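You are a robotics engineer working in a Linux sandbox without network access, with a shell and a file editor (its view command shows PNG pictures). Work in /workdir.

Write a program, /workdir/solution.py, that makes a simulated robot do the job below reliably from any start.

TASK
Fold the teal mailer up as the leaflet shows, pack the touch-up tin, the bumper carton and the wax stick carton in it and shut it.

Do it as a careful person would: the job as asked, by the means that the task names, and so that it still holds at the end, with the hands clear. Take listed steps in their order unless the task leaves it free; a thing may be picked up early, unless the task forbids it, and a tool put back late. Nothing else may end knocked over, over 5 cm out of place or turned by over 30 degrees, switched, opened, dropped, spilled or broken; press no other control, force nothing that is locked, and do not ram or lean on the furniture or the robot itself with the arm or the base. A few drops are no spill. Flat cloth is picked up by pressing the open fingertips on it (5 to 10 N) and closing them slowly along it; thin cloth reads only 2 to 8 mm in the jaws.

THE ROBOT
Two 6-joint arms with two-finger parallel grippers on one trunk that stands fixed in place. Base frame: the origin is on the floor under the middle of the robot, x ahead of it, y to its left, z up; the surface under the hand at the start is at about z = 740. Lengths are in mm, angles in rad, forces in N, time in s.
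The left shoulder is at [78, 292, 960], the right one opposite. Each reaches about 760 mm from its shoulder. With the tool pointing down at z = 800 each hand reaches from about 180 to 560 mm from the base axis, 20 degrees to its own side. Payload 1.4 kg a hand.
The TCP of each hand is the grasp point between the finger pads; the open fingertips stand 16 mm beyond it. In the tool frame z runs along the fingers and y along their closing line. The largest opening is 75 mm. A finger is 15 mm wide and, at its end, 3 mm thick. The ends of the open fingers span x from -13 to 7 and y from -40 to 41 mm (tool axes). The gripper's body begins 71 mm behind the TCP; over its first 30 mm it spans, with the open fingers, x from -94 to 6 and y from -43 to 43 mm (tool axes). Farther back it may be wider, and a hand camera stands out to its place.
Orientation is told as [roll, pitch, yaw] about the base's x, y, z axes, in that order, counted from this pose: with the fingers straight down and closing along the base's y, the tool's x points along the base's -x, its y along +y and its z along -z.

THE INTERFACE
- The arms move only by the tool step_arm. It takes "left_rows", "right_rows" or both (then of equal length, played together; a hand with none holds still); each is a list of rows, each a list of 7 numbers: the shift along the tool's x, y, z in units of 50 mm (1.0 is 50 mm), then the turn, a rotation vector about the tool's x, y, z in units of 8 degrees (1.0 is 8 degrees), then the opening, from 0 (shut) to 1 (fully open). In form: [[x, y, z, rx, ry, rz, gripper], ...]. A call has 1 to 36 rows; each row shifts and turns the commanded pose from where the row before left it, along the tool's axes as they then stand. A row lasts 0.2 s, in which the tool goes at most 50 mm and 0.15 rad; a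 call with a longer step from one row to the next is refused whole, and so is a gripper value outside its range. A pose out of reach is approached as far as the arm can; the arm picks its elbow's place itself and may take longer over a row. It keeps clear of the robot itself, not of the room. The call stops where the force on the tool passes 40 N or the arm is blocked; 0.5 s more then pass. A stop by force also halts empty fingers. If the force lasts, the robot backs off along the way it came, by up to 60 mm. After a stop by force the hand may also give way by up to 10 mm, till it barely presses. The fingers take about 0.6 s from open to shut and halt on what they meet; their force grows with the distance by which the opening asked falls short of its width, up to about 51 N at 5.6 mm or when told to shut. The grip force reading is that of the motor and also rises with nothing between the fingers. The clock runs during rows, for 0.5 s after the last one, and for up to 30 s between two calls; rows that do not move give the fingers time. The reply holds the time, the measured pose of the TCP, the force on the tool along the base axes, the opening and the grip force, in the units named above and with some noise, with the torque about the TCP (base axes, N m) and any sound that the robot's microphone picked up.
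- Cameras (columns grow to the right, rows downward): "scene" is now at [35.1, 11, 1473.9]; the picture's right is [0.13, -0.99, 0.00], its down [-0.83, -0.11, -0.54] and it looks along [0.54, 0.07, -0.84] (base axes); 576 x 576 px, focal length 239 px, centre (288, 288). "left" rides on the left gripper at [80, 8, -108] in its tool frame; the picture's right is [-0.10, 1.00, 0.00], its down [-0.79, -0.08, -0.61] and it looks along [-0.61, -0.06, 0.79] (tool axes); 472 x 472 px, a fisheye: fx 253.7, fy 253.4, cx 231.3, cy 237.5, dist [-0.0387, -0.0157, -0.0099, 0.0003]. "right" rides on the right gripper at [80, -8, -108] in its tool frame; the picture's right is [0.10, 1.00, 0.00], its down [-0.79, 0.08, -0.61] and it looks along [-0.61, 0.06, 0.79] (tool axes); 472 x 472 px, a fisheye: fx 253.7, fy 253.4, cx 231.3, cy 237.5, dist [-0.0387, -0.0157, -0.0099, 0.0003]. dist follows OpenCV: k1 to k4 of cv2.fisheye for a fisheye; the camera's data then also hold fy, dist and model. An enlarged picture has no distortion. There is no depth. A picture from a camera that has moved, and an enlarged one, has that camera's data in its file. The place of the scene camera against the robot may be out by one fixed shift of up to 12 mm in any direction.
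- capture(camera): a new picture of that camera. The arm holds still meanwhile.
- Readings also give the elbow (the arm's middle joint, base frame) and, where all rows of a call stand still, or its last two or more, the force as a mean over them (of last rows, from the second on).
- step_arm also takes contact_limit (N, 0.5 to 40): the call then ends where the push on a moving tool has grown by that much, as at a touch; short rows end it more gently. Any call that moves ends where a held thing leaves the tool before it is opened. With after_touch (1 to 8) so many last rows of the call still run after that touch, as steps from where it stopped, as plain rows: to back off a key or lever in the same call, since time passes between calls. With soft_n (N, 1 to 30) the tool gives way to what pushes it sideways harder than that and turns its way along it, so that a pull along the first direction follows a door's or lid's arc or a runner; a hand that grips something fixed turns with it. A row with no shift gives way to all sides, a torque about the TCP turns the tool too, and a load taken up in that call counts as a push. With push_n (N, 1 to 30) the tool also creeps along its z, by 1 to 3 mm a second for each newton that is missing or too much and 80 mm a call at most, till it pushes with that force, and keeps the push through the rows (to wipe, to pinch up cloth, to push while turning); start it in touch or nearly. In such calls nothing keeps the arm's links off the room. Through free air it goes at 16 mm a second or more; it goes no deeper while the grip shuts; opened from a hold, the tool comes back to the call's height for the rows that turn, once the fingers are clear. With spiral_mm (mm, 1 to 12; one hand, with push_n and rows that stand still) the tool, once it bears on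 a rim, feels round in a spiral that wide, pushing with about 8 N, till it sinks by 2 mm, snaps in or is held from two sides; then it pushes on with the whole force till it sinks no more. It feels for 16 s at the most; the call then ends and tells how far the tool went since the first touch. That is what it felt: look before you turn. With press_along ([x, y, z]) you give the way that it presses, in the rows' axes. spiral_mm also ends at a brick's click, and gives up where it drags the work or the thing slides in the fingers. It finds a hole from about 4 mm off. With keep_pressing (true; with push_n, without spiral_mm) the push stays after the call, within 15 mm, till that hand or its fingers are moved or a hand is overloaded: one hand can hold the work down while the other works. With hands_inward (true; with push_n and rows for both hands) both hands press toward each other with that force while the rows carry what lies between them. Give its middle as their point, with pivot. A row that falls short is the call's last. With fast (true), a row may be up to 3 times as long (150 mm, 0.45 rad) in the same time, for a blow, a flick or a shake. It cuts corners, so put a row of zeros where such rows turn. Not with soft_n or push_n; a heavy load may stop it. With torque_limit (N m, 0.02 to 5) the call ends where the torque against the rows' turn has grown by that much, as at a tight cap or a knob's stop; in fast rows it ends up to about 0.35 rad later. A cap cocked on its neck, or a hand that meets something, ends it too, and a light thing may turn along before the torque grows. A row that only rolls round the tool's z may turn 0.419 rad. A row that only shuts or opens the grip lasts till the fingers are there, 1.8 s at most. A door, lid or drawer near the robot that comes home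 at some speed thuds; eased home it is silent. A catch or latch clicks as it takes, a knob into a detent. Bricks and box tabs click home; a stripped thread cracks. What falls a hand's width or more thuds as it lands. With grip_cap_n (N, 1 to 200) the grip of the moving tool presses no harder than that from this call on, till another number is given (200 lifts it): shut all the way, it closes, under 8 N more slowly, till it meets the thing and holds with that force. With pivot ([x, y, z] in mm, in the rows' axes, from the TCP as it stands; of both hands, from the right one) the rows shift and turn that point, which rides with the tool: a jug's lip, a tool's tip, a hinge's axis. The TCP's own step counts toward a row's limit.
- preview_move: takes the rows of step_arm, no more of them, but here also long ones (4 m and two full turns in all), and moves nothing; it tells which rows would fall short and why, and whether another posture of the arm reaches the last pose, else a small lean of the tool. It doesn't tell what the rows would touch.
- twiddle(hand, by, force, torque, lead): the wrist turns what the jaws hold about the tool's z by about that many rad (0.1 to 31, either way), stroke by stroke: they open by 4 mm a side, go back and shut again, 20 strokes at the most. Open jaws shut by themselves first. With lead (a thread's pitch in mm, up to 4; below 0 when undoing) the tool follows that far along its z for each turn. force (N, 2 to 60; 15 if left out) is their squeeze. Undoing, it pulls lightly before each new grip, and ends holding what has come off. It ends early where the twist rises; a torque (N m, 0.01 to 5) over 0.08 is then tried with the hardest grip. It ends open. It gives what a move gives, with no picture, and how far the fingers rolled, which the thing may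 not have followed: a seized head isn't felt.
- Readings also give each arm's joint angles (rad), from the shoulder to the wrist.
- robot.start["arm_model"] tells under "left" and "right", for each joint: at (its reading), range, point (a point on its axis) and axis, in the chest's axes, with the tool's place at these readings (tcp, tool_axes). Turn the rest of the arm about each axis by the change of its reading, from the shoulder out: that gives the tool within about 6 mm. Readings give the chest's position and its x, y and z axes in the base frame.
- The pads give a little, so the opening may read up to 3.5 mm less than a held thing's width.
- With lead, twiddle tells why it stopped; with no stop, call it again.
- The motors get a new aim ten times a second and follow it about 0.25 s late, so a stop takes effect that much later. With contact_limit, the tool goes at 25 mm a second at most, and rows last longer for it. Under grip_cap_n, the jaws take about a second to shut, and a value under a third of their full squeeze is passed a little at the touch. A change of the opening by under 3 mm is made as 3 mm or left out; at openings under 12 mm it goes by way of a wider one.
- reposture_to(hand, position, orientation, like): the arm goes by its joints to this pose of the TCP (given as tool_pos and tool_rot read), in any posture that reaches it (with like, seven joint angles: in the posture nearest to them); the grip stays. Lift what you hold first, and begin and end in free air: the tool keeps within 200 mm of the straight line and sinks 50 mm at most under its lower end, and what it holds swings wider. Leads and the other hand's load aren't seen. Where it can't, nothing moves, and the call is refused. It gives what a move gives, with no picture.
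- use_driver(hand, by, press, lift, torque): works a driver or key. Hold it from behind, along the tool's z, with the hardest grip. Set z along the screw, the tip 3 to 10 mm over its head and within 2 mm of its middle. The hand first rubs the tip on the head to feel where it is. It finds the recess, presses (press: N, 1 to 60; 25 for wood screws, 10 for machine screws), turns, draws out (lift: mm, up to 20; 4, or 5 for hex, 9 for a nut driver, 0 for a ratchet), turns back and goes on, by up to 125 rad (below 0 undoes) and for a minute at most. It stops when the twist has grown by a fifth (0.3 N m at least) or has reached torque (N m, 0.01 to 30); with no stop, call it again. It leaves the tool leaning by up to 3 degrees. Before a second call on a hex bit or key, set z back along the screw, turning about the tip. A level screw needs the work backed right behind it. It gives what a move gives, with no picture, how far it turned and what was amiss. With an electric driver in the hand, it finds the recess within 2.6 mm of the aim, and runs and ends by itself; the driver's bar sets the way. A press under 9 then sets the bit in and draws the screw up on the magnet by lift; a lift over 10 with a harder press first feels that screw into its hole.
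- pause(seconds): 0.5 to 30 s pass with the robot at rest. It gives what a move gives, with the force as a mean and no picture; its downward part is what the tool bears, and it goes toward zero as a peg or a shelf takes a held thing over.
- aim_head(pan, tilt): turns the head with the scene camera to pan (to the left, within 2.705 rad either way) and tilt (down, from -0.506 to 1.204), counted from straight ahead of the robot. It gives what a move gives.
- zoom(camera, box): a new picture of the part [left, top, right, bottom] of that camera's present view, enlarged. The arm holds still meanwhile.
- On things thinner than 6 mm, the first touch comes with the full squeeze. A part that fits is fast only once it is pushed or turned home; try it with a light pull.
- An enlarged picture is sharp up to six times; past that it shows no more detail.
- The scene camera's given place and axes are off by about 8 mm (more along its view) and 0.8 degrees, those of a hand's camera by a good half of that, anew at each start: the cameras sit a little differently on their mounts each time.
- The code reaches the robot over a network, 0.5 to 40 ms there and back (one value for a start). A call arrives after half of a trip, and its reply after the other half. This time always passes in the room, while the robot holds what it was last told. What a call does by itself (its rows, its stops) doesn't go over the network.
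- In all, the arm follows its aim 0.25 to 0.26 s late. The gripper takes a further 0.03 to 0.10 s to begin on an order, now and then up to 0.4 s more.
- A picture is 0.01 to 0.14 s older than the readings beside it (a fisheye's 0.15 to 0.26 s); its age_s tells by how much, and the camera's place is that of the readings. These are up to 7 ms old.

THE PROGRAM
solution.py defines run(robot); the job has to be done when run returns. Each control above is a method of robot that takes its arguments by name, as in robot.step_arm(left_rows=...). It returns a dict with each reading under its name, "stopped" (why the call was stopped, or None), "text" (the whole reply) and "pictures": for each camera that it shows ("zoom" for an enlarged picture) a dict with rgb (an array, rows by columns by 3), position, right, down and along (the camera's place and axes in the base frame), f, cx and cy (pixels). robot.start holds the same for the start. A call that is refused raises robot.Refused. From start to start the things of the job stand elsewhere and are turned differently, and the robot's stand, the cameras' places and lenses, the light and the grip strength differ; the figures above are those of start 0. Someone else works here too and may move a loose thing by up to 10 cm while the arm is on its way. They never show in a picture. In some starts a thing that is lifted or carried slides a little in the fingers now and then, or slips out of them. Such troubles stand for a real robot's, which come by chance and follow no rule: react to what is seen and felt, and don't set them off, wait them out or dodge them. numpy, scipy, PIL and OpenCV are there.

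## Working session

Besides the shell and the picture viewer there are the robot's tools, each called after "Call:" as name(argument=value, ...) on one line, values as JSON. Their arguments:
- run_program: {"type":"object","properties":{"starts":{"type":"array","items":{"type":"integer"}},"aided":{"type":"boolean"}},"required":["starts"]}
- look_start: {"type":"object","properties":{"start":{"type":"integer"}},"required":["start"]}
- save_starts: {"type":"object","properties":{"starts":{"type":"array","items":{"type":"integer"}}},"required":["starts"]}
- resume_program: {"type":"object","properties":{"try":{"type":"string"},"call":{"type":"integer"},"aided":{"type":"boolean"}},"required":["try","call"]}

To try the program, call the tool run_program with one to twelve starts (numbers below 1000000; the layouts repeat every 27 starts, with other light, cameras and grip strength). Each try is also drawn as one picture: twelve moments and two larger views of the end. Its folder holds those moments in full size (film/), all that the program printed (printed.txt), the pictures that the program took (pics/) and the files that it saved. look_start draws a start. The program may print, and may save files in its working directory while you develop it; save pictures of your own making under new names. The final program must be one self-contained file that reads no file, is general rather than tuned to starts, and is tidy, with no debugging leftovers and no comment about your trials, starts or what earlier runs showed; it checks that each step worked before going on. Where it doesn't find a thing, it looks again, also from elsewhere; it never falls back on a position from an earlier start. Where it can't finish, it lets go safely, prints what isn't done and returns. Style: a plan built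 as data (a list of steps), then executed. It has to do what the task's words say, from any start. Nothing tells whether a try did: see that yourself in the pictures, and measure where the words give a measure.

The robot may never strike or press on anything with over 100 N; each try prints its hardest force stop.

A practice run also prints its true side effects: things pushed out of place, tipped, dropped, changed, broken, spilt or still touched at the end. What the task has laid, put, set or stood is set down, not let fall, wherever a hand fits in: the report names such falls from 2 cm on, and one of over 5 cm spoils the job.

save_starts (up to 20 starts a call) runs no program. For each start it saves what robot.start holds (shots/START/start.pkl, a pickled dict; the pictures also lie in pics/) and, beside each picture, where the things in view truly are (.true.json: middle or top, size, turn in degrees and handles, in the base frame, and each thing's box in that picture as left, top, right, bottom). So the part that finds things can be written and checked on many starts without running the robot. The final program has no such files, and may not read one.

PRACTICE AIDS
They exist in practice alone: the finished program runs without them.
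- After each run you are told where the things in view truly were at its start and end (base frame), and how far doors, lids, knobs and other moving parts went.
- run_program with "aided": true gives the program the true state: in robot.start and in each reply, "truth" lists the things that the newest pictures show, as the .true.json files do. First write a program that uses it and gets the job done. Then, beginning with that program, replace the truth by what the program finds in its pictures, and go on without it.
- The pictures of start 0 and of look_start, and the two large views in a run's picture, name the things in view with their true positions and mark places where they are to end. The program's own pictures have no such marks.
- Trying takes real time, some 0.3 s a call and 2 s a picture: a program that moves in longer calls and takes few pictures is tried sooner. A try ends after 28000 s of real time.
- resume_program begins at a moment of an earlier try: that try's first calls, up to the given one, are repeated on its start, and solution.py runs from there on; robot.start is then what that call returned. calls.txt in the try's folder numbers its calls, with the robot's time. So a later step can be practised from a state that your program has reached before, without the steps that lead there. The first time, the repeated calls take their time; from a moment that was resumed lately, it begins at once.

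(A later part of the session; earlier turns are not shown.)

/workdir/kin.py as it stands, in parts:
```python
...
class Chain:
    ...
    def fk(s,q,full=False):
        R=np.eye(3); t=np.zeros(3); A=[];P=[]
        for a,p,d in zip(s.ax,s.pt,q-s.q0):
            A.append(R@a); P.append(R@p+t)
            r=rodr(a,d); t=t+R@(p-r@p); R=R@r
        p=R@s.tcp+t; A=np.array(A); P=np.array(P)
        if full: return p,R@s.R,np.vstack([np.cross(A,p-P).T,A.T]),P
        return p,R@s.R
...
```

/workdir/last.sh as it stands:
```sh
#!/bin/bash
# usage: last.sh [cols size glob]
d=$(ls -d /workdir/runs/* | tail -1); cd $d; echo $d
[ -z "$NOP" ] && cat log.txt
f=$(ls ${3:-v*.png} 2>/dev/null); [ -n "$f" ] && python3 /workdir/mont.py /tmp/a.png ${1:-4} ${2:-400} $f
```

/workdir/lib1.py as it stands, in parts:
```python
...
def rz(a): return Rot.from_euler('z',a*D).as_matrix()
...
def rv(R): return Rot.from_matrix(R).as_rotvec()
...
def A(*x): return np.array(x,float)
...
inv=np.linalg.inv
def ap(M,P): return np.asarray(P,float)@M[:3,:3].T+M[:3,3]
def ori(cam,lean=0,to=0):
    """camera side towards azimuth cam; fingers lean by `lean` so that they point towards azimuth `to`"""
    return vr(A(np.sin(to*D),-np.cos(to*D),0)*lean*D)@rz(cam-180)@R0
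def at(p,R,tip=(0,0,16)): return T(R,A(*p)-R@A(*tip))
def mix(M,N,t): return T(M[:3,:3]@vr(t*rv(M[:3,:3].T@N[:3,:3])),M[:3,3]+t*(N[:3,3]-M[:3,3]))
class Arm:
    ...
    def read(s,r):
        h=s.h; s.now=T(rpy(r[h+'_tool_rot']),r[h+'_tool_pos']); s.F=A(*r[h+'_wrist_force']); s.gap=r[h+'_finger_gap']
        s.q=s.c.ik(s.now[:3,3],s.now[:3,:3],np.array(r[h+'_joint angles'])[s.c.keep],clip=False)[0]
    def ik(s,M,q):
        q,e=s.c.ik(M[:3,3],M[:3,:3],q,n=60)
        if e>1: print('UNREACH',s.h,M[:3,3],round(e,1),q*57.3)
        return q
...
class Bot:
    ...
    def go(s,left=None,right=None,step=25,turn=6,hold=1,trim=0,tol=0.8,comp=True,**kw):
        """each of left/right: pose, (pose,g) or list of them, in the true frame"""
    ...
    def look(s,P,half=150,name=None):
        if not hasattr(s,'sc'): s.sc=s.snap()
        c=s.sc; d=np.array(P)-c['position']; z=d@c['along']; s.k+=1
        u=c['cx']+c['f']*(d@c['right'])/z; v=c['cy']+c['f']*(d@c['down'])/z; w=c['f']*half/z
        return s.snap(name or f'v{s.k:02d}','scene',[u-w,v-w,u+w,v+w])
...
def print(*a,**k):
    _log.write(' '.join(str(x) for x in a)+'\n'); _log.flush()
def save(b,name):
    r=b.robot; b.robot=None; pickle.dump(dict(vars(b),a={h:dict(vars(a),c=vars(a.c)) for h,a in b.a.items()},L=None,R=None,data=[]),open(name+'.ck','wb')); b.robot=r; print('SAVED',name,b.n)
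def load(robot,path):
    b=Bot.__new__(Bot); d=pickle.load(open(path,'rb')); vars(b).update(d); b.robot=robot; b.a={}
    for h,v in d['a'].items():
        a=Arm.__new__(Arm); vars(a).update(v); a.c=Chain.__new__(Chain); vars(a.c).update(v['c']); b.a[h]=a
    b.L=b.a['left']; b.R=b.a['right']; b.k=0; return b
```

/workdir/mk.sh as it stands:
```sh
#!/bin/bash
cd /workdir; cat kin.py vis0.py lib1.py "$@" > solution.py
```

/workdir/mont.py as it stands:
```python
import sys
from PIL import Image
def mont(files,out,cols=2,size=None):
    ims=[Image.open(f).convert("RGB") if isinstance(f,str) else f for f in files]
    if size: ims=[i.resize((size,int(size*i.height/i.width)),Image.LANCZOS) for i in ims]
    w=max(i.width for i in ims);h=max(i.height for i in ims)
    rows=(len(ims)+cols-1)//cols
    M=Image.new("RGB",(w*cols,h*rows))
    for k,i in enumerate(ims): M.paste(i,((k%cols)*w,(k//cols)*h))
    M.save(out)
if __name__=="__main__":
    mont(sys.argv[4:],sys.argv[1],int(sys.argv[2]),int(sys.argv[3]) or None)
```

Call:
resume_program(try="013_start0", call=15, aided=true)

```text
start 0: the program ran to its end; ended at 70 s after 43 calls; force stops 0; side effects: none; picture: runs/019_start0/film.png
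truly, at the start (base frame, mm): teal mailer middle [440.0, 57.0, 741.0], turned -71.0 degrees; touch-up tin middle [645.0, 437.0, 751.0], turned 155.0 degrees; teal mailer inside top [444.0, 58.0, 743.0], turned -71.0 degrees; bumper carton middle [640.0, -152.0, 750.0], turned 142.0 degrees; wax stick carton middle [466.0, -243.0, 749.0], turned 179.0 degrees; teal mailer right front ear middle [397.0, -91.0, 741.0], turned to -0.0 degrees (shut 90.0, open 0.0); teal mailer front wall middle [355.0, 26.0, 741.0], turned to 0.0 degrees (shut 90.0, open 0.0); teal mailer left front ear middle [314.0, 145.0, 741.0], turned to -0.0 degrees (shut 90.0, open 0.0); teal mailer right outer wall middle [486.0, -74.0, 741.0], turned to -0.0 degrees (shut 90.0, open 0.0); teal mailer right wall top middle [498.0, -109.0, 741.0], turned to 0.0 degrees (shut 90.0, open 0.0); teal mailer left wall top middle [382.0, 222.0, 741.0], turned to 0.0 degrees (shut 90.0, open 0.0); teal mailer left outer wall middle [394.0, 187.0, 741.0], turned to -0.0 degrees (shut 90.0, open 0.0); teal mailer left inner wall middle [369.0, 258.0, 741.0], turned to 0.0 degrees (shut 90.0, open 0.0); teal mailer right inner wall middle [511.0, -144.0, 741.0], turned to 0.0 degrees (shut 90.0, open 0.0); teal mailer left back ear middle [483.0, 204.0, 741.0], turned to 0.0 degrees (shut 90.0, open 0.0); teal mailer right back ear middle [566.0, -32.0, 741.0], turned to 0.0 degrees (shut 90.0, open 0.0)
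truly, at the end (base frame, mm): teal mailer middle [365.0, 16.0, 742.0], turned -87.0 degrees; touch-up tin middle [645.0, 437.0, 751.0], turned 155.0 degrees; teal mailer inside top [369.0, 16.0, 743.0], turned -87.0 degrees; bumper carton middle [640.0, -152.0, 750.0], turned 142.0 degrees; wax stick carton middle [466.0, -247.0, 749.0], turned -174.0 degrees; teal mailer left inner wall middle [352.0, 228.0, 743.0], turned to 1.1 degrees (shut 90.0, open 0.0); teal mailer right inner wall middle [377.0, -197.0, 743.0], turned to 1.1 degrees (shut 90.0, open 0.0); teal mailer left wall top middle [355.0, 191.0, 742.0], turned to 1.0 degrees (shut 90.0, open 0.0); teal mailer right wall top middle [375.0, -160.0, 742.0], turned to 0.9 degrees (shut 90.0, open 0.0); teal mailer left outer wall middle [357.0, 153.0, 742.0], turned to -0.0 degrees (shut 90.0, open 0.0); teal mailer right outer wall middle [372.0, -122.0, 742.0], turned to 0.1 degrees (shut 90.0, open 0.0); teal mailer left front ear middle [268.0, 135.0, 742.0], turned to 0.0 degrees (shut 90.0, open 0.0); teal mailer left back ear middle [447.0, 146.0, 742.0], turned to 0.0 degrees (shut 90.0, open 0.0); teal mailer right back ear middle [461.0, -104.0, 742.0], turned to 0.0 degrees (shut 90.0, open 0.0); teal mailer right front ear middle [282.0, -114.0, 742.0], turned to 0.0 degrees (shut 90.0, open 0.0); teal mailer left lid wing middle [538.0, 143.0, 742.0], turned to 0.1 degrees (shut 90.0, open 0.0)
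truly, parts that move: teal mailer right front ear turns from 90 (shut) to 0 (open) degrees: -0 at the start, -0 to -0 on the way, 0 at the end; teal mailer front wall turns from 90 (shut) to 0 (open) degrees: 0 at the start, 0 to 0.1 on the way, 0.1 at the end; teal mailer left front ear turns from 90 (shut) to 0 (open) degrees: -0 at the start, -0 to -0 on the way, 0 at the end; teal mailer right outer wall turns from 90 (shut) to 0 (open) degrees: -0 at the start, -0 to 4.4 on the way, 0.1 at the end; teal mailer right wall top turns from 90 (shut) to 0 (open) degrees: 0 at the start, -0.3 to 13.6 on the way, 0.9 at the end; teal mailer left wall top turns from 90 (shut) to 0 (open) degrees: 0 at the start, -0.3 to 14 on the way, 1 at the end; teal mailer left outer wall turns from 90 (shut) to 0 (open) degrees: -0 at the start, -0 to 4.5 on the way, -0 at the end; teal mailer left inner wall turns from 90 (shut) to 0 (open) degrees: 0 at the start, -0.2 to 13.6 on the way, 1.1 at the end
```

```bash
cd /workdir; ./last.sh 3 400
```

```text
/workdir/runs/019_start0
sight left 125 0.12 [ 0.2  2.6 -0.9] [ 1.4  0.8 -2.5]
sight right 155 0.14 [ 2.3 -1.4 -2.5] [-1.2 -0.6  2.6]
[23] down l tip [-258.1   -1.6   -1. ] e [-2.1 -1.7  1.5] w [0.5 0.2 0. ] F [0.7 0.8 8.4] gap 75.0
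[23] down r tip [257.2  -0.2  -3.2] e [ 1.2 -0.2 -0.4] w [-0.2  0.2 -0.1] F [0.1 1.8 8.2] gap 75.0
[24] inner m[354, 8, 742] -85 t0 
[24] in l tip [-244.7   -2.7   -0.9] e [ 2.3 -2.3  2.6] w [-0.8  0.5  0.4] F [-10.8  -5.    4.1] gap 75.0
[24] in r tip [240.3  -0.2  -2.9] e [-6.5  0.1  1.1] w [ 1.2  0.3 -0.1] F [ 7.9 -5.8  3.1] gap 75.0
[27] 6 m[355, 8, 742] -85 t0 low=2 row=3
[27] 6 l tip [-244.2   -1.8    6.9] e [ 2.6 -1.4  1.5] w [-0.8  0.1  0.4] F [-8.9 -0.8 -3.4] gap 75.0
[27] 6 r tip [239.9   2.6   5.5] e [-6.7  2.9  0.5] w [ 1.3 -0.3 -0.1] F [ 6.4  2.2 -2.6] gap 75.0
[28] 20 m[357, 7, 741] -85 t0 liw=7 low=3 lwt=7 riw=6 row=3 rwt=6
[28] 20 l tip [-240.7    0.9   23.2] e [4.1 1.1 3.9] w [-0.9 -0.2  0. ] F [-8.1 -1.4 -3.2] gap 75.0
[28] 20 r tip [238.7   2.8  18.8] e [-6.1  3.1 -0.2] w [ 1.4 -0.4 -0.1] F [ 6.5 -1.2 -2.5] gap 75.0
[29] 40 m[357, 7, 741] -85 t0 liw=14 low=4 lwt=14 riw=13 row=4 rwt=14
[29] 40 l tip [-232.6    1.9   43.4] e [6.1 2.2 4.4] w [-1.1 -0.5  0.2] F [-6.2 -0.9 -1.8] gap 75.0
[29] 40 r tip [231.    2.   40.3] e [-7.7  2.5  1.4] w [ 1.5 -0.4 -0.2] F [ 6.2 -0.8 -2.6] gap 75.0
[30] rel m[357, 7, 742] -86 t0 
sight left 178 0.09 [ 2.3 -0.5 -1.2] [ 1.3  0.6 -2.9]
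sight right 241 0.16 [-0.8  0.5 -3.1] [-1.  -0.9  1.8]
[37] down l tip [-256.3   -2.4    0.3] e [-0.2 -2.5  3.2] w [-0.2  0.5  0.3] F [-1.9  0.1  9.5] gap 0.0
[37] down r tip [255.1  -0.5  -2. ] e [-0.9 -0.4  1. ] w [0.2 0.4 0. ] F [2.3 0.1 9.7] gap 0.0
[38] outer m[357, 18, 742] -87 t0 
[38] in l tip [-252.6   -2.8    1. ] e [-5.5 -3.2  3.8] w [-0.2  0.9  1.1] F [-14.7  -0.2   9.2] gap 0.0
[38] in r tip [229.6  -0.7   1.1] e [-17.4  -0.1   4.3] w [ 3.2  0.7 -0.1] F [4.9 3.  2.2] gap 0.0
[41] 6 m[359, 5, 742] -86 t0 
[41] 6 l tip [-219.3   -3.3   14.9] e [27.5 -2.   9.2] w [-6.2  0.1 -0.3] F [-0.5 -1.1 -2.8] gap 0.0
[41] 6 r tip [215.2  -2.4  12.9] e [-31.7  -1.3   7.3] w [ 6.6  1.1 -0.1] F [ 1.2 -0.1 -3.6] gap 0.0
[42] 20 m[359, 5, 742] -86 t0 
[42] 20 l tip [-217.4   -0.7   28.9] e [27.5  0.6  9.2] w [-6.3 -0.4  0. ] F [-0.8 -0.6 -3.2] gap 0.0
[42] 20 r tip [212.   -2.   26.2] e [-33.1  -0.9   6.5] w [ 6.7  1.2 -0.2] F [ 1.7 -0.  -4.1] gap 0.0
[43] 40 m[359, 5, 742] -86 t0 
[43] 40 l tip [-213.7    1.1   49.3] e [25.1  2.3  9.6] w [-6.4 -0.5  0.3] F [-1.1 -0.7 -3.7] gap 0.0
[43] 40 r tip [206.6  -2.3  47.4] e [-32.4  -1.2   7.7] w [ 6.7  1.2 -0.2] F [-0.1 -0.1 -3.2] gap 0.0
[44] rel m[359, 5, 742] -86 t0 
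sight left 66 0.28 [ 1.3  1.2 -1.3] [ 1.3  0.7 -2.7]
sight right 77 0.21 [-3.3 -1.  -0.9] [-1.5 -0.6  1.5]
[51] down l tip [-258.4   -2.6   -0.8] e [-2.4 -2.8  2.2] w [0.5 0.8 0.2] F [-1.9  0.8 12. ] gap 0.0
[51] down r tip [255.1  -1.5  -1.8] e [-0.9 -1.5  1.2] w [-0.1  0.5 -0.2] F [ 2.9  0.7 10.9] gap 0.0
[52] edge m[360, 11, 742] -86 t0 
[52] in l tip [-254.9   -3.3   -0.4] e [-7.8 -3.8  2.5] w [0.5 0.9 0.8] F [-13.9  -3.3  12.9] gap 0.0
[52] in r tip [242.4   2.8  -1. ] e [-4.5  2.9  2. ] w [ 1.6 -0.6 -0.3] F [9.4 1.2 5.6] gap 0.0
[55] 6 m[365, 10, 741] -86 t0 liw=1 lwt=2 riw=1 row=2 rwt=1
[55] 6 l tip [-253.     2.2    5.7] e [-6.3  1.8 -0.4] w [ 1.3 -0.2  0.8] F [-9.4 -1.7 -2.4] gap 0.0
[55] 6 r tip [243.2   6.2   6.3] e [-3.4  6.3  0.3] w [ 1.3 -1.1 -0.3] F [ 8.4  0.2 -2.8] gap 0.0
[56] 20 m[365, 16, 742] -87 t0 liw=1 lwt=1 riw=1
[56] 20 l tip [-216.6    3.    29.8] e [28.   4.3 10.2] w [-6.4 -1.7 -1.5] F [-1.5 -0.2 -3.6] gap 0.0
[56] 20 r tip [207.1  -2.4  27.9] e [-37.8  -1.2   8.6] w [8.2 0.5 2. ] F [ 0.3 -0.2 -3.7] gap 0.0
[57] 40 m[365, 16, 742] -87 t0 liw=1 lwt=1 riw=1
[57] 40 l tip [-210.6    3.    50.3] e [28.   4.2 10.7] w [-6.5 -1.7 -1.3] F [-2.  -0.7 -3.9] gap 0.0
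[57] 40 r tip [203.4  -2.7  47.7] e [-35.5  -1.6   8.2] w [8.2 0.6 1.6] F [ 1.   0.1 -3.1] gap 0.0
[58] rel m[365, 16, 742] -87 t0 liw=1 lwt=1 riw=1
```

View /tmp/a.png

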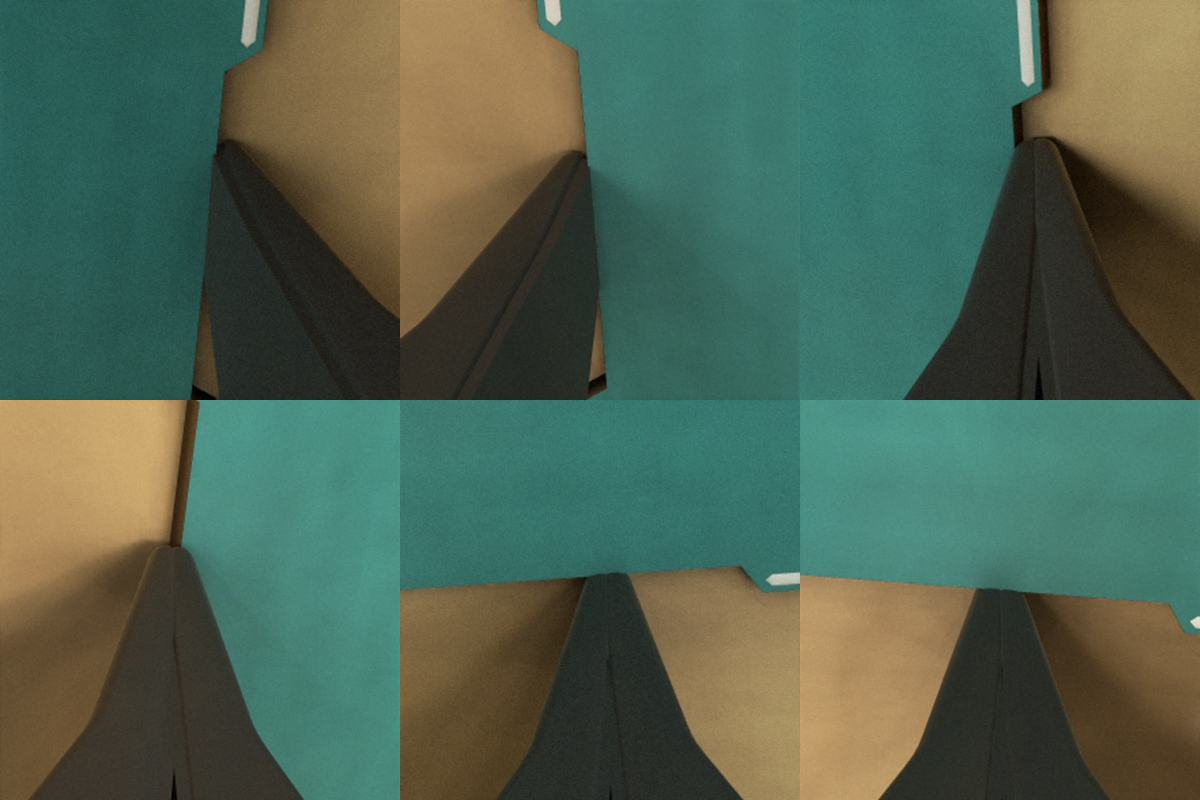

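```bash
cd /workdir
cat > e10.py <<'EOF'
def prow(M,N,g=0.):
    d=inv(M)@N; return [*map(float,d[:3,3]/50),*map(float,rv(d[:3,:3])/(8*D)),g]
def run(robot):
    b=Bot(robot); a=b.R
    S=at((350,-200,760),ori(180)); E=at((100,-200,760),ori(180)); S2=at((350,-100,760),ori(180)); E2=at((100,-100,760),ori(180))
    r=robot.preview_move(right_rows=[prow(a.cmd,S),prow(S,E),prow(E,S2),prow(S2,E2)]); print({k:v for k,v in r.items() if k not in('truth','pictures')})
    S=at((350,-200,760),ori(180)); E=at((350,200,760),ori(180)); L=at((350,100,760),ori(180))
    r=robot.preview_move(right_rows=[prow(a.cmd,S),prow(S,E)],left_rows=[prow(b.L.cmd,L),prow(L,L)]); print({k:v for k,v in r.items() if k not in('truth','pictures')})
    t=time.time()
    for i in range(10): r=robot.preview_move(right_rows=[prow(a.cmd,S),prow(S,E)],left_rows=[prow(b.L.cmd,L),prow(L,L)])
    print(time.time()-t)
EOF
./mk.sh e10.py
```

```text
(no output)
```

Call:
run_program(starts=[0])

```text
start 0: the program ran to its end; ended at 0 s after 12 calls; force stops 0; side effects: none; picture: runs/020_start0/film.png
truly, at the start (base frame, mm): teal mailer middle [440.0, 57.0, 741.0], turned -71.0 degrees; touch-up tin middle [645.0, 437.0, 751.0], turned 155.0 degrees; teal mailer inside top [444.0, 58.0, 743.0], turned -71.0 degrees; bumper carton middle [640.0, -152.0, 750.0], turned 142.0 degrees; wax stick carton middle [466.0, -243.0, 749.0], turned 179.0 degrees; teal mailer right front ear middle [397.0, -91.0, 741.0], turned to -0.0 degrees (shut 90.0, open 0.0); teal mailer front wall middle [355.0, 26.0, 741.0], turned to 0.0 degrees (shut 90.0, open 0.0); teal mailer left front ear middle [314.0, 145.0, 741.0], turned to -0.0 degrees (shut 90.0, open 0.0); teal mailer right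 outer wall middle [486.0, -74.0, 741.0], turned to -0.0 degrees (shut 90.0, open 0.0); teal mailer right wall top middle [498.0, -109.0, 741.0], turned to 0.0 degrees (shut 90.0, open 0.0); teal mailer left wall top middle [382.0, 222.0, 741.0], turned to 0.0 degrees (shut 90.0, open 0.0); teal mailer left outer wall middle [394.0, 187.0, 741.0], turned to -0.0 degrees (shut 90.0, open 0.0); teal mailer left inner wall middle [369.0, 258.0, 741.0], turned to 0.0 degrees (shut 90.0, open 0.0); teal mailer right inner wall middle [511.0, -144.0, 741.0], turned to 0.0 degrees (shut 90.0, open 0.0); teal mailer left back ear middle [483.0, 204.0, 741.0], turned to 0.0 degrees (shut 90.0, open 0.0); teal mailer right back ear middle [566.0, -32.0, 741.0], turned to 0.0 degrees (shut 90.0, open 0.0)
truly, at the end (base frame, mm): teal mailer middle [440.0, 57.0, 741.0], turned -71.0 degrees; touch-up tin middle [645.0, 437.0, 751.0], turned 155.0 degrees; teal mailer inside top [444.0, 58.0, 743.0], turned -71.0 degrees; bumper carton middle [640.0, -152.0, 750.0], turned 142.0 degrees; wax stick carton middle [466.0, -243.0, 749.0], turned 179.0 degrees; teal mailer right front ear middle [397.0, -91.0, 741.0], turned to -0.0 degrees (shut 90.0, open 0.0); teal mailer front wall middle [355.0, 26.0, 741.0], turned to 0.0 degrees (shut 90.0, open 0.0); teal mailer left front ear middle [314.0, 145.0, 741.0], turned to -0.0 degrees (shut 90.0, open 0.0); teal mailer right outer wall middle [486.0, -74.0, 741.0], turned to -0.0 degrees (shut 90.0, open 0.0); teal mailer right wall top middle [498.0, -109.0, 741.0], turned to 0.0 degrees (shut 90.0, open 0.0); teal mailer left wall top middle [382.0, 222.0, 741.0], turned to 0.0 degrees (shut 90.0, open 0.0); teal mailer left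 outer wall middle [394.0, 187.0, 741.0], turned to -0.0 degrees (shut 90.0, open 0.0); teal mailer left inner wall middle [369.0, 258.0, 741.0], turned to 0.0 degrees (shut 90.0, open 0.0); teal mailer right inner wall middle [511.0, -144.0, 741.0], turned to 0.0 degrees (shut 90.0, open 0.0); teal mailer left back ear middle [483.0, 204.0, 741.0], turned to 0.0 degrees (shut 90.0, open 0.0); teal mailer right back ear middle [566.0, -32.0, 741.0], turned to 0.0 degrees (shut 90.0, open 0.0)
truly, parts that move: teal mailer right front ear turns from 90 (shut) to 0 (open) degrees: -0 at the start, -0 to -0 on the way, -0 at the end; teal mailer front wall turns from 90 (shut) to 0 (open) degrees: 0 at the start, 0 to 0 on the way, 0 at the end; teal mailer left front ear turns from 90 (shut) to 0 (open) degrees: -0 at the start, -0 to -0 on the way, -0 at the end; teal mailer right outer wall turns from 90 (shut) to 0 (open) degrees: -0 at the start, -0 to -0 on the way, -0 at the end; teal mailer right wall top turns from 90 (shut) to 0 (open) degrees: 0 at the start, 0 to 0 on the way, 0 at the end; teal mailer left wall top turns from 90 (shut) to 0 (open) degrees: 0 at the start, 0 to 0 on the way, 0 at the end; teal mailer left outer wall turns from 90 (shut) to 0 (open) degrees: -0 at the start, -0 to -0 on the way, -0 at the end; teal mailer left inner wall turns from 90 (shut) to 0 (open) degrees: 0 at the start, 0 to 0 on the way, 0 at the end
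```

```bash
cd /workdir; ./last.sh 3 400
```

```text
/workdir/runs/020_start0
{'stopped': None, 'text': "right hand would fall short: row 2, 3, 4 (row 2: the arm would meet the robot's body; short by 78.0 mm and 0.0 rad; no clear posture reaches the last pose from here)", 'right hand would fall short': "row 2, 3, 4 (row 2: the arm would meet the robot's body; short by 78.0 mm and 0.0 rad; no clear posture reaches the last pose from here)"}
{'stopped': None, 'text': 'right hand would fall short: row 2 (row 2: the arm would meet the other arm; short by 251.0 mm and 0.0 rad; no clear posture reaches the last pose from here; it does with the tool turned by [0.524, 0.0, 0.0] rad about the base axes)', 'right hand would fall short': 'row 2 (row 2: the arm would meet the other arm; short by 251.0 mm and 0.0 rad; no clear posture reaches the last pose from here; it does with the tool turned by [0.524, 0.0, 0.0] rad about the base axes)'}
1.369940996170044
```

```bash
cd /workdir; cat > e10.py <<'EOF'
def prow(M,N,g=0.):
    d=inv(M)@N; return [*map(float,d[:3,3]/50),*map(float,rv(d[:3,:3])/(8*D)),g]
def run(robot):
    b=Bot(robot); rng=np.random.default_rng(1); out=[]
    def rori(): return ori(180+rng.uniform(-100,100),rng.uniform(0,1)**.8*70,rng.uniform(-130,130))
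    def ok(a,*Ms): return all(a.c.ik(M[:3,3],M[:3,:3],a.q,n=40)[1]<.5 for M in Ms)
    LP=at((300,420,950),ori(180))
    while len(out)<2600:
        g=float(rng.integers(2)); gl=float(rng.integers(2))
        if len(out)%13<4:
            R=rori(); p=A(rng.uniform(380,480),rng.uniform(-300,120),rng.uniform(720,900)); L=LP
            S=at(p,R); E=at(p+A(-300,rng.uniform(-60,60),0),R)
            if not ok(b.R,S,mix(S,E,.3)): continue
        else:
            pl=A(rng.uniform(300,500),rng.uniform(-30,120),rng.uniform(740,860)); L=at(pl,ori(180+rng.uniform(-100,100),rng.uniform(0,55),rng.uniform(-130,30)))
            R=ori(180+rng.uniform(-100,100),rng.uniform(0,60),rng.uniform(-30,130)); p=pl+A(rng.uniform(-110,110),0,rng.uniform(-50,70))
            S=at(p+A(0,-270,0),R); E=at(p+A(0,60,0),R)
            if not(ok(b.R,S,mix(S,E,.7)) and ok(b.L,L)): continue
        try: t=robot.preview_move(right_rows=[prow(b.R.cmd,S,g),prow(S,E,g)],left_rows=[prow(b.L.cmd,L,gl),prow(L,L,gl)])['text']
        except Exception as e: t=str(e)
        out.append((L,S,E,gl,g,t))
    pickle.dump(out,open('probes.pkl','wb'))
EOF
./mk.sh e10.py
```

```text
(no output)
```

Call:
run_program(starts=[0])

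```text
start 0: the program ran to its end; ended at 46 s after 2600 calls; force stops 0; side effects: none; picture: runs/021_start0/film.png
truly, at the start (base frame, mm): teal mailer middle [440.0, 57.0, 741.0], turned -71.0 degrees; touch-up tin middle [645.0, 437.0, 751.0], turned 155.0 degrees; teal mailer inside top [444.0, 58.0, 743.0], turned -71.0 degrees; bumper carton middle [640.0, -152.0, 750.0], turned 142.0 degrees; wax stick carton middle [466.0, -243.0, 749.0], turned 179.0 degrees; teal mailer right front ear middle [397.0, -91.0, 741.0], turned to -0.0 degrees (shut 90.0, open 0.0); teal mailer front wall middle [355.0, 26.0, 741.0], turned to 0.0 degrees (shut 90.0, open 0.0); teal mailer left front ear middle [314.0, 145.0, 741.0], turned to -0.0 degrees (shut 90.0, open 0.0); teal mailer right outer wall middle [486.0, -74.0, 741.0], turned to -0.0 degrees (shut 90.0, open 0.0); teal mailer right wall top middle [498.0, -109.0, 741.0], turned to 0.0 degrees (shut 90.0, open 0.0); teal mailer left wall top middle [382.0, 222.0, 741.0], turned to 0.0 degrees (shut 90.0, open 0.0); teal mailer left outer wall middle [394.0, 187.0, 741.0], turned to -0.0 degrees (shut 90.0, open 0.0); teal mailer left inner wall middle [369.0, 258.0, 741.0], turned to 0.0 degrees (shut 90.0, open 0.0); teal mailer right inner wall middle [511.0, -144.0, 741.0], turned to 0.0 degrees (shut 90.0, open 0.0); teal mailer left back ear middle [483.0, 204.0, 741.0], turned to 0.0 degrees (shut 90.0, open 0.0); teal mailer right back ear middle [566.0, -32.0, 741.0], turned to 0.0 degrees (shut 90.0, open 0.0)
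truly, at the end (base frame, mm): teal mailer middle [440.0, 57.0, 741.0], turned -71.0 degrees; touch-up tin middle [645.0, 437.0, 751.0], turned 155.0 degrees; teal mailer inside top [444.0, 58.0, 743.0], turned -71.0 degrees; bumper carton middle [640.0, -152.0, 750.0], turned 142.0 degrees; wax stick carton middle [466.0, -243.0, 749.0], turned 179.0 degrees; teal mailer right front ear middle [397.0, -91.0, 741.0], turned to -0.0 degrees (shut 90.0, open 0.0); teal mailer front wall middle [355.0, 26.0, 741.0], turned to 0.0 degrees (shut 90.0, open 0.0); teal mailer left front ear middle [314.0, 145.0, 741.0], turned to -0.0 degrees (shut 90.0, open 0.0); teal mailer right outer wall middle [486.0, -74.0, 741.0], turned to -0.0 degrees (shut 90.0, open 0.0); teal mailer right wall top middle [498.0, -109.0, 741.0], turned to 0.0 degrees (shut 90.0, open 0.0); teal mailer left wall top middle [382.0, 222.0, 741.0], turned to 0.0 degrees (shut 90.0, open 0.0); teal mailer left outer wall middle [394.0, 187.0, 741.0], turned to -0.0 degrees (shut 90.0, open 0.0); teal mailer left inner wall middle [369.0, 258.0, 741.0], turned to 0.0 degrees (shut 90.0, open 0.0); teal mailer right inner wall middle [511.0, -144.0, 741.0], turned to 0.0 degrees (shut 90.0, open 0.0); teal mailer left back ear middle [483.0, 204.0, 741.0], turned to 0.0 degrees (shut 90.0, open 0.0); teal mailer right back ear middle [566.0, -32.0, 741.0], turned to 0.0 degrees (shut 90.0, open 0.0)
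truly, parts that move: teal mailer right front ear turns from 90 (shut) to 0 (open) degrees: -0 at the start, -0 to -0 on the way, -0 at the end; teal mailer front wall turns from 90 (shut) to 0 (open) degrees: 0 at the start, 0 to 0 on the way, 0 at the end; teal mailer left front ear turns from 90 (shut) to 0 (open) degrees: -0 at the start, -0 to -0 on the way, -0 at the end; teal mailer right outer wall turns from 90 (shut) to 0 (open) degrees: -0 at the start, -0 to -0 on the way, -0 at the end; teal mailer right wall top turns from 90 (shut) to 0 (open) degrees: 0 at the start, 0 to 0 on the way, 0 at the end; teal mailer left wall top turns from 90 (shut) to 0 (open) degrees: 0 at the start, 0 to 0 on the way, 0 at the end; teal mailer left outer wall turns from 90 (shut) to 0 (open) degrees: -0 at the start, -0 to -0 on the way, -0 at the end; teal mailer left inner wall turns from 90 (shut) to 0 (open) degrees: 0 at the start, 0 to 0 on the way, 0 at the end
```

```bash
cd /workdir; cat > an6.py <<'EOF'
import pickle,re,collections,builtins
exec(open('kin.py').read()+open('vis0.py').read()+open('lib1.py').read().split("_log=")[0])
P=pickle.load(open('runs/021_start0/probes.pkl','rb')); r=pickle.load(open('shots/0/start.pkl','rb'))
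L_=Arm('left',r); R_=Arm('right',r)
C=collections.Counter(); body=[]; pair=[]
for L,S,E,gl,g,t in P:
    m=re.search(r'right hand would fall short: [^(]*\(row (\d): ([^;]*); short by ([\d.]+) mm and ([\d.]+)',t)
    key=(m[1],m[2]) if m else t[:50]; key=(key,'left hand' in t); C[key]+=1
    if m and m[1]=='2' and 'left hand' not in t and 'meet' in m[2]:
        B=mix(S,E,1-float(m[3])/np.linalg.norm(S[:3,3]-E[:3,3]))
        q=R_.c.ik(B[:3,3],B[:3,:3],R_.q,n=60)[0]; ql=L_.c.ik(L[:3,3],L[:3,:3],L_.q,n=60)[0]
        rec=dict(B=B,L=L,g=g,gl=gl,P=R_.c.fk(q,True)[3],PL=L_.c.fk(ql,True)[3],d=(E-S)[:3,3]/np.linalg.norm((E-S)[:3,3]))
        (body if 'body' in m[2] else pair if 'other' in m[2] else []).append(rec)
for k,v in C.most_common(14): print(v,k)
pickle.dump((body,pair),open('coll.pkl','wb'))
for b in sorted(body,key=lambda b:b['B'][1,3])[::len(body)//30]:
    B=b['B']; print(ap(B,(0,0,16)),'cam',ap(B,(80,-8,-108)),'body',ap(B,(-43.5,0,-86)),'wr',b['P'][4])
EOF
python3 an6.py
```

```text
1281 (('2', 'the arm would meet the other arm'), False)
694 (('2', "the arm would meet the robot's body"), False)
327 ('every row is in reach', False)
93 (('2', 'joint 6 at its end (1 is at the shoulder)'), False)
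67 (('2', "the arm can't take that pose from this posture"), False)
59 (('1', "the arm would meet the robot's body"), False)
21 (('2', 'joint 4 at its end (1 is at the shoulder)'), False)
20 (('2', 'joint 3 at its end (1 is at the shoulder)'), False)
17 (('2', 'the arm would meet the other arm'), True)
9 (('2', 'the arm is stretched'), False)
5 ('left hand would fall short: row 1, 2 (row 1: the a', True)
2 (('1', 'joint 4 at its end (1 is at the shoulder)'), False)
1 (('1', "the arm would meet the robot's body"), True)
1 (('2', 'joint 3, 4 at its end (1 is at the shoulder)'), False)
[ 231.2 -321.4  775.8] cam [ 163.2 -417.1  865.6] body [ 236.6 -317.2  886.5] wr [ 258.4 -347.3  968.1]
[ 215.6 -288.7  750.8] cam [ 175.8 -365.3  870.8] body [ 246.6 -262.8  854.1] wr [ 288.8 -262.2  933.3]
[ 285.6 -284.5  721.5] cam [ 151.7 -232.3  755.9] body [ 252.3 -262.5  825. ] wr [ 234.1 -223.3  903.5]
[ 192.8 -269.8  746.9] cam [ 121.  -266.3  876. ] body [ 240.2 -291.1  844.8] wr [ 284.7 -298.2  922.5]
[ 200.7 -251.4  820.4] cam [ 237.7 -376.9  889.2] body [ 230.2 -257.3  927.2] wr [ 289.7 -290.6  985.2]
[ 277.8 -242.4  743.1] cam [ 186.1 -276.8  853.8] body [ 302.8 -313.2  824.8] wr [ 330.8 -363.3  893.7]
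[ 187.8 -233.5  789.6] cam [ 146.9 -257.3  929.6] body [ 248.9 -289.3  863.4] wr [ 306.2 -324.   923. ]
[ 285.4 -237.4  729.8] cam [ 189.7 -199.1  835.8] body [ 310.2 -170.4  814.6] wr [ 328.6 -104.3  872.5]
[ 175.1 -223.   832.7] cam [  95.8 -222.5  957.3] body [ 218.4 -208.1  933.6] wr [ 252.  -177.6 1011. ]
[ 312.7 -214.7  832.5] cam [ 191.3 -134.6  858.8] body [ 241.2 -235.6  914.6] wr [ 200.7 -209.   989.9]
[ 268.6 -214.9  823.1] cam [189.4 -92.9 849.4] body [ 285.9 -147.   909.1] wr [296.9 -60.9 930.7]
[ 282.8 -195.1  766. ] cam [ 173.8 -195.   865.7] body [ 289.9 -146.9  865.6] wr [294.7 -96.1 939.4]
[ 288.5 -174.5  747.8] cam [ 186.2 -164.1  854. ] body [ 295.6 -225.4  846.1] wr [ 310.2 -236.4  933.8]
[ 210.7 -162.1  871.2] cam [ 154.5 -288.4  923.4] body [ 144.6 -168.6  960.1] wr [ 107.6 -176.3 1041.4]
[ 214.4 -156.   832.7] cam [ 125.  -126.8  946.8] body [ 220.  -207.6  930.7] wr [ 234.5 -205.6 1019.1]
[ 317.1 -138.4  751.5] cam [ 238.7 -149.1  876.3] body [ 273.4 -233.   789.4] wr [ 264.1 -278.2  866. ]
[ 280.7 -130.6  764.1] cam [ 180.2 -179.   861.1] body [268.4 -89.6 866.4] wr [260.1 -50.6 946.8]
[ 202.  -106.7  859.7] cam [ 236.9 -246.5  892.6] body [ 213.4 -145.1  963.1] wr [ 258.  -179.7 1032.7]
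[ 291.  -107.6  723.1] cam [191.6 -28.8 798.9] body [ 276.6 -114.9  832.8] wr [272.5 -68.  908.9]
[ 339.5 -102.5  831.3] cam [ 192.1 -103.1  841.5] body [281.2 -29.5 891.1] wr [233.6  41.6 917.9]
[205.8 -71.8 780.1] cam [203.5 -45.2 925.5] body [ 241.9 -143.2  856.8] wr [ 293.5 -148.5  929.7]
[303.4 -60.2 772.9] cam [ 219.1 -154.5  849.2] body [222.8 -29.  842.4] wr [173.8  -6.5 914. ]
[338.4 -46.2 847.2] cam [193.1 -65.8 828.3] body [267.  -65.3 929.9] wr [207.9 -57.5 996.9]
[228.  -38.  826.5] cam [137.5 -80.3 935.4] body [220.8  13.2 924.6] wr [207.8  64.8 996.8]
[276.6 -14.3 784.2] cam [ 221.2 -119.5  872.1] body [209.    5.6 869.9] wr [172.6  21.4 950.4]
[130.4   8.8 888.2] cam [  37.7 -101.6  920.9] body [ 72.    2.6 982.3] wr [  13.7    8.6 1050.2]
[221.7  20.4 790.2] cam [171.2  88.7 911.1] body [241.5 -14.1 893.7] wr [260.8  21.4 973.5]
[241.   50.2 826.6] cam [123.   19.5 910.1] body [224.8 -46.8 877.8] wr [200.7 -80.7 957. ]
[174.3  75.4 869.7] cam [ 84.9 -10.4 950.2] body [209.8   2.5 945.3] wr [ 219.1  -27.  1029.4]
[299.9  99.7 747.2] cam [189.6  44.  828.4] body [312.7  19.3 822.5] wr [310.4  -9.8 907.2]
[165.1 142.1 892.5] cam [ 129.2   47.3 1000.1] body [214.9  44.3 908.2] wr [243.2  -6.2 976.4]
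```

```bash
cd /workdir; cat > an7.py <<'EOF'
import pickle,numpy as np
from scipy.optimize import least_squares
np.set_printoptions(precision=0,suppress=True,linewidth=170)
body,pair=pickle.load(open('coll.pkl','rb'))
def arr(recs,k): return np.array([r[k] for r in recs])
def balls(x,B,P,g,s):
    tool=x[:36].reshape(9,4); C=[];R=[]
    for i,t in enumerate(tool):
        for m in ((1,-1) if i>=4 else (s,)):
            p=np.tile(t[:3],(len(B),1)); p[:,1]=m*(t[1]+(37.5*g if i>=7 else 0))
            C.append(np.einsum('nij,nj->ni',B[:,:3,:3],p)+B[:,:3,3]); R.append(t[3])
    for t in (0,.2,.4,.6): C.append(P[:,3]*(1-t)+P[:,2]*t); R.append(x[36] if t==0 else x[37])
    C.append(P[:,4]); R.append(x[38]); C.append((P[:,4]+P[:,3])/2); R.append(x[39])
    return np.stack(C,1),np.array(R)
B,L,P,PL,g,gl=[arr(pair,k) for k in('B','L','P','PL','g','gl')]
Bb,Pb,gb=[arr(body,k) for k in('B','P','g')]
def dpair(x):
    C,R=balls(x,B,P,g,-1); E,_=balls(x,L,PL,gl,1)
    return (np.linalg.norm(C[:,:,None]-E[:,None],axis=3)-R[:,None]-R).min((1,2))
def dbody(x):
    C,R=balls(x,Bb,Pb,gb,-1); dx=C[...,0]-x[40]; dz=C[...,2]-x[41]
    d=np.where((dx>0)&(dz>0),np.hypot(dx,dz),np.maximum(dx,dz))
    base=np.hypot(np.hypot(C[...,0]-60,C[...,1]+300),np.maximum(C[...,2]-960,0))-x[42]; pole=np.hypot(C[...,0]+38,C[...,1])-x[43]
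    return (np.minimum(np.minimum(d,base),pole)-R).min(1)
x0=np.r_[80,8,-108,30, 30,4,-125,25, -43,0,-130,45, -43,0,-170,40, -20,25,-86,30, -70,25,-86,30, -43,20,-90,35, 0,3,5,15, -25,8,-45,25, 45,35,45,40, 160,865,50,30.]
f=least_squares(lambda x:np.r_[dpair(x),dbody(x),(x-x0)*.1],x0,loss='soft_l1',f_scale=3,max_nfev=60)
x=f.x; print(x[:36].reshape(9,4),x[36:])
for d in(dpair(x),dbody(x)): print(np.percentile(d,[0,1,5,25,50,75,95,99,100]))
np.save('balls.npy',x)
EOF
time python3 an7.py
```

```text
[[  91.   11. -117.    9.]
 [  35.   22. -130.   11.]
 [-227.  -59. -341.  -15.]
 [ -43.   -1. -154.   39.]
 [  -3.   49.  -53.   12.]
 [-141.   75.  -74.  -24.]
 [ -57.   51.  -85.    4.]
 [  -2.  -13.    9.   11.]
 [ -79.   12.  -53.    8.]] [ 42.  45.  48.  51. 168. 860.  65.  20.]
[-31. -15. -10.  -4.  -0.   5.  14.  20.  55.]
[-41. -25. -13.  -3.   0.   3.  11.  16.  20.]
real	0m41.738s
user	0m39.367s
sys	0m7.143s
```

```bash
cd /workdir
cat > e11.py <<'EOF'
def run(robot):
    b=Bot(robot)
    b.go(right=at((330,-380,900),ori(180)))
    for R,g in ((ori(180,65,270),0),(ori(180,65,270),1),(ori(180,65,270)@rz(90),0),(ori(180,65,270)@rz(90),1),(ori(180,65,270)@rz(-90),.5)):
        b.go(left=(at((330,-60,1050),R),g),hold=4)
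        b.look(ap(b.L.now,(-20,0,-80)),140)
EOF
./mk.sh e11.py
```

```text
(no output)
```

Call:
run_program(starts=[0])

```text
start 0: the program ran to its end; ended at 24 s after 12 calls; force stops 0; side effects: none; picture: runs/022_start0/film.png
truly, at the start (base frame, mm): teal mailer middle [440.0, 57.0, 741.0], turned -71.0 degrees; touch-up tin middle [645.0, 437.0, 751.0], turned 155.0 degrees; teal mailer inside top [444.0, 58.0, 743.0], turned -71.0 degrees; bumper carton middle [640.0, -152.0, 750.0], turned 142.0 degrees; wax stick carton middle [466.0, -243.0, 749.0], turned 179.0 degrees; teal mailer right front ear middle [397.0, -91.0, 741.0], turned to -0.0 degrees (shut 90.0, open 0.0); teal mailer front wall middle [355.0, 26.0, 741.0], turned to 0.0 degrees (shut 90.0, open 0.0); teal mailer left front ear middle [314.0, 145.0, 741.0], turned to -0.0 degrees (shut 90.0, open 0.0); teal mailer right outer wall middle [486.0, -74.0, 741.0], turned to -0.0 degrees (shut 90.0, open 0.0); teal mailer right wall top middle [498.0, -109.0, 741.0], turned to 0.0 degrees (shut 90.0, open 0.0); teal mailer left wall top middle [382.0, 222.0, 741.0], turned to 0.0 degrees (shut 90.0, open 0.0); teal mailer left outer wall middle [394.0, 187.0, 741.0], turned to -0.0 degrees (shut 90.0, open 0.0); teal mailer left inner wall middle [369.0, 258.0, 741.0], turned to 0.0 degrees (shut 90.0, open 0.0); teal mailer right inner wall middle [511.0, -144.0, 741.0], turned to 0.0 degrees (shut 90.0, open 0.0); teal mailer left back ear middle [483.0, 204.0, 741.0], turned to 0.0 degrees (shut 90.0, open 0.0); teal mailer right back ear middle [566.0, -32.0, 741.0], turned to 0.0 degrees (shut 90.0, open 0.0)
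truly, at the end (base frame, mm): teal mailer middle [440.0, 57.0, 741.0], turned -71.0 degrees; touch-up tin middle [645.0, 437.0, 751.0], turned 155.0 degrees; teal mailer inside top [444.0, 58.0, 743.0], turned -71.0 degrees; bumper carton middle [640.0, -152.0, 750.0], turned 142.0 degrees; wax stick carton middle [466.0, -243.0, 749.0], turned 179.0 degrees; teal mailer front wall middle [355.0, 26.0, 741.0], turned to 0.0 degrees (shut 90.0, open 0.0); teal mailer right front ear middle [397.0, -91.0, 741.0], turned to -0.0 degrees (shut 90.0, open 0.0); teal mailer right inner wall middle [511.0, -144.0, 741.0], turned to 0.0 degrees (shut 90.0, open 0.0); teal mailer right outer wall middle [486.0, -74.0, 741.0], turned to -0.0 degrees (shut 90.0, open 0.0); teal mailer left front ear middle [314.0, 145.0, 741.0], turned to -0.0 degrees (shut 90.0, open 0.0); teal mailer right wall top middle [498.0, -109.0, 741.0], turned to 0.0 degrees (shut 90.0, open 0.0); teal mailer left outer wall middle [394.0, 187.0, 741.0], turned to -0.0 degrees (shut 90.0, open 0.0); teal mailer back wall middle [526.0, 87.0, 741.0], turned to -0.0 degrees (shut 90.0, open 0.0); teal mailer right back ear middle [566.0, -32.0, 741.0], turned to 0.0 degrees (shut 90.0, open 0.0); teal mailer left wall top middle [382.0, 222.0, 741.0], turned to 0.0 degrees (shut 90.0, open 0.0); teal mailer left back ear middle [483.0, 204.0, 741.0], turned to 0.0 degrees (shut 90.0, open 0.0)
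truly, parts that move: teal mailer right front ear turns from 90 (shut) to 0 (open) degrees: -0 at the start, -0 to -0 on the way, -0 at the end; teal mailer front wall turns from 90 (shut) to 0 (open) degrees: 0 at the start, 0 to 0 on the way, 0 at the end; teal mailer left front ear turns from 90 (shut) to 0 (open) degrees: -0 at the start, -0 to -0 on the way, -0 at the end; teal mailer right outer wall turns from 90 (shut) to 0 (open) degrees: -0 at the start, -0 to -0 on the way, -0 at the end; teal mailer right wall top turns from 90 (shut) to 0 (open) degrees: 0 at the start, 0 to 0 on the way, 0 at the end; teal mailer left wall top turns from 90 (shut) to 0 (open) degrees: 0 at the start, 0 to 0 on the way, 0 at the end; teal mailer left outer wall turns from 90 (shut) to 0 (open) degrees: -0 at the start, -0 to -0 on the way, -0 at the end; teal mailer left inner wall turns from 90 (shut) to 0 (open) degrees: 0 at the start, 0 to 0 on the way, 0 at the end
```

```bash
cd /workdir; ./last.sh 3 560
```

```text
/workdir/runs/022_start0
UNREACH left [ 330.   -45.5 1056.8] 12.9 [ 31.7   5.4 117.6   8.6  39.5 118. ]
UNREACH left [ 330.   -45.5 1056.8] 35.2 [ 31.9   4.7 118.9   7.8  39.7 118. ]
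UNREACH left [ 330.   -45.5 1056.8] 57.5 [ 32.2   4.  120.2   7.1  39.9 118. ]
UNREACH left [ 330.   -45.5 1056.8] 79.8 [ 32.4   3.3 121.5   6.3  40.1 118. ]
UNREACH left [ 330.   -45.5 1056.8] 102.1 [ 32.6   2.6 122.7   5.5  40.3 118. ]
```

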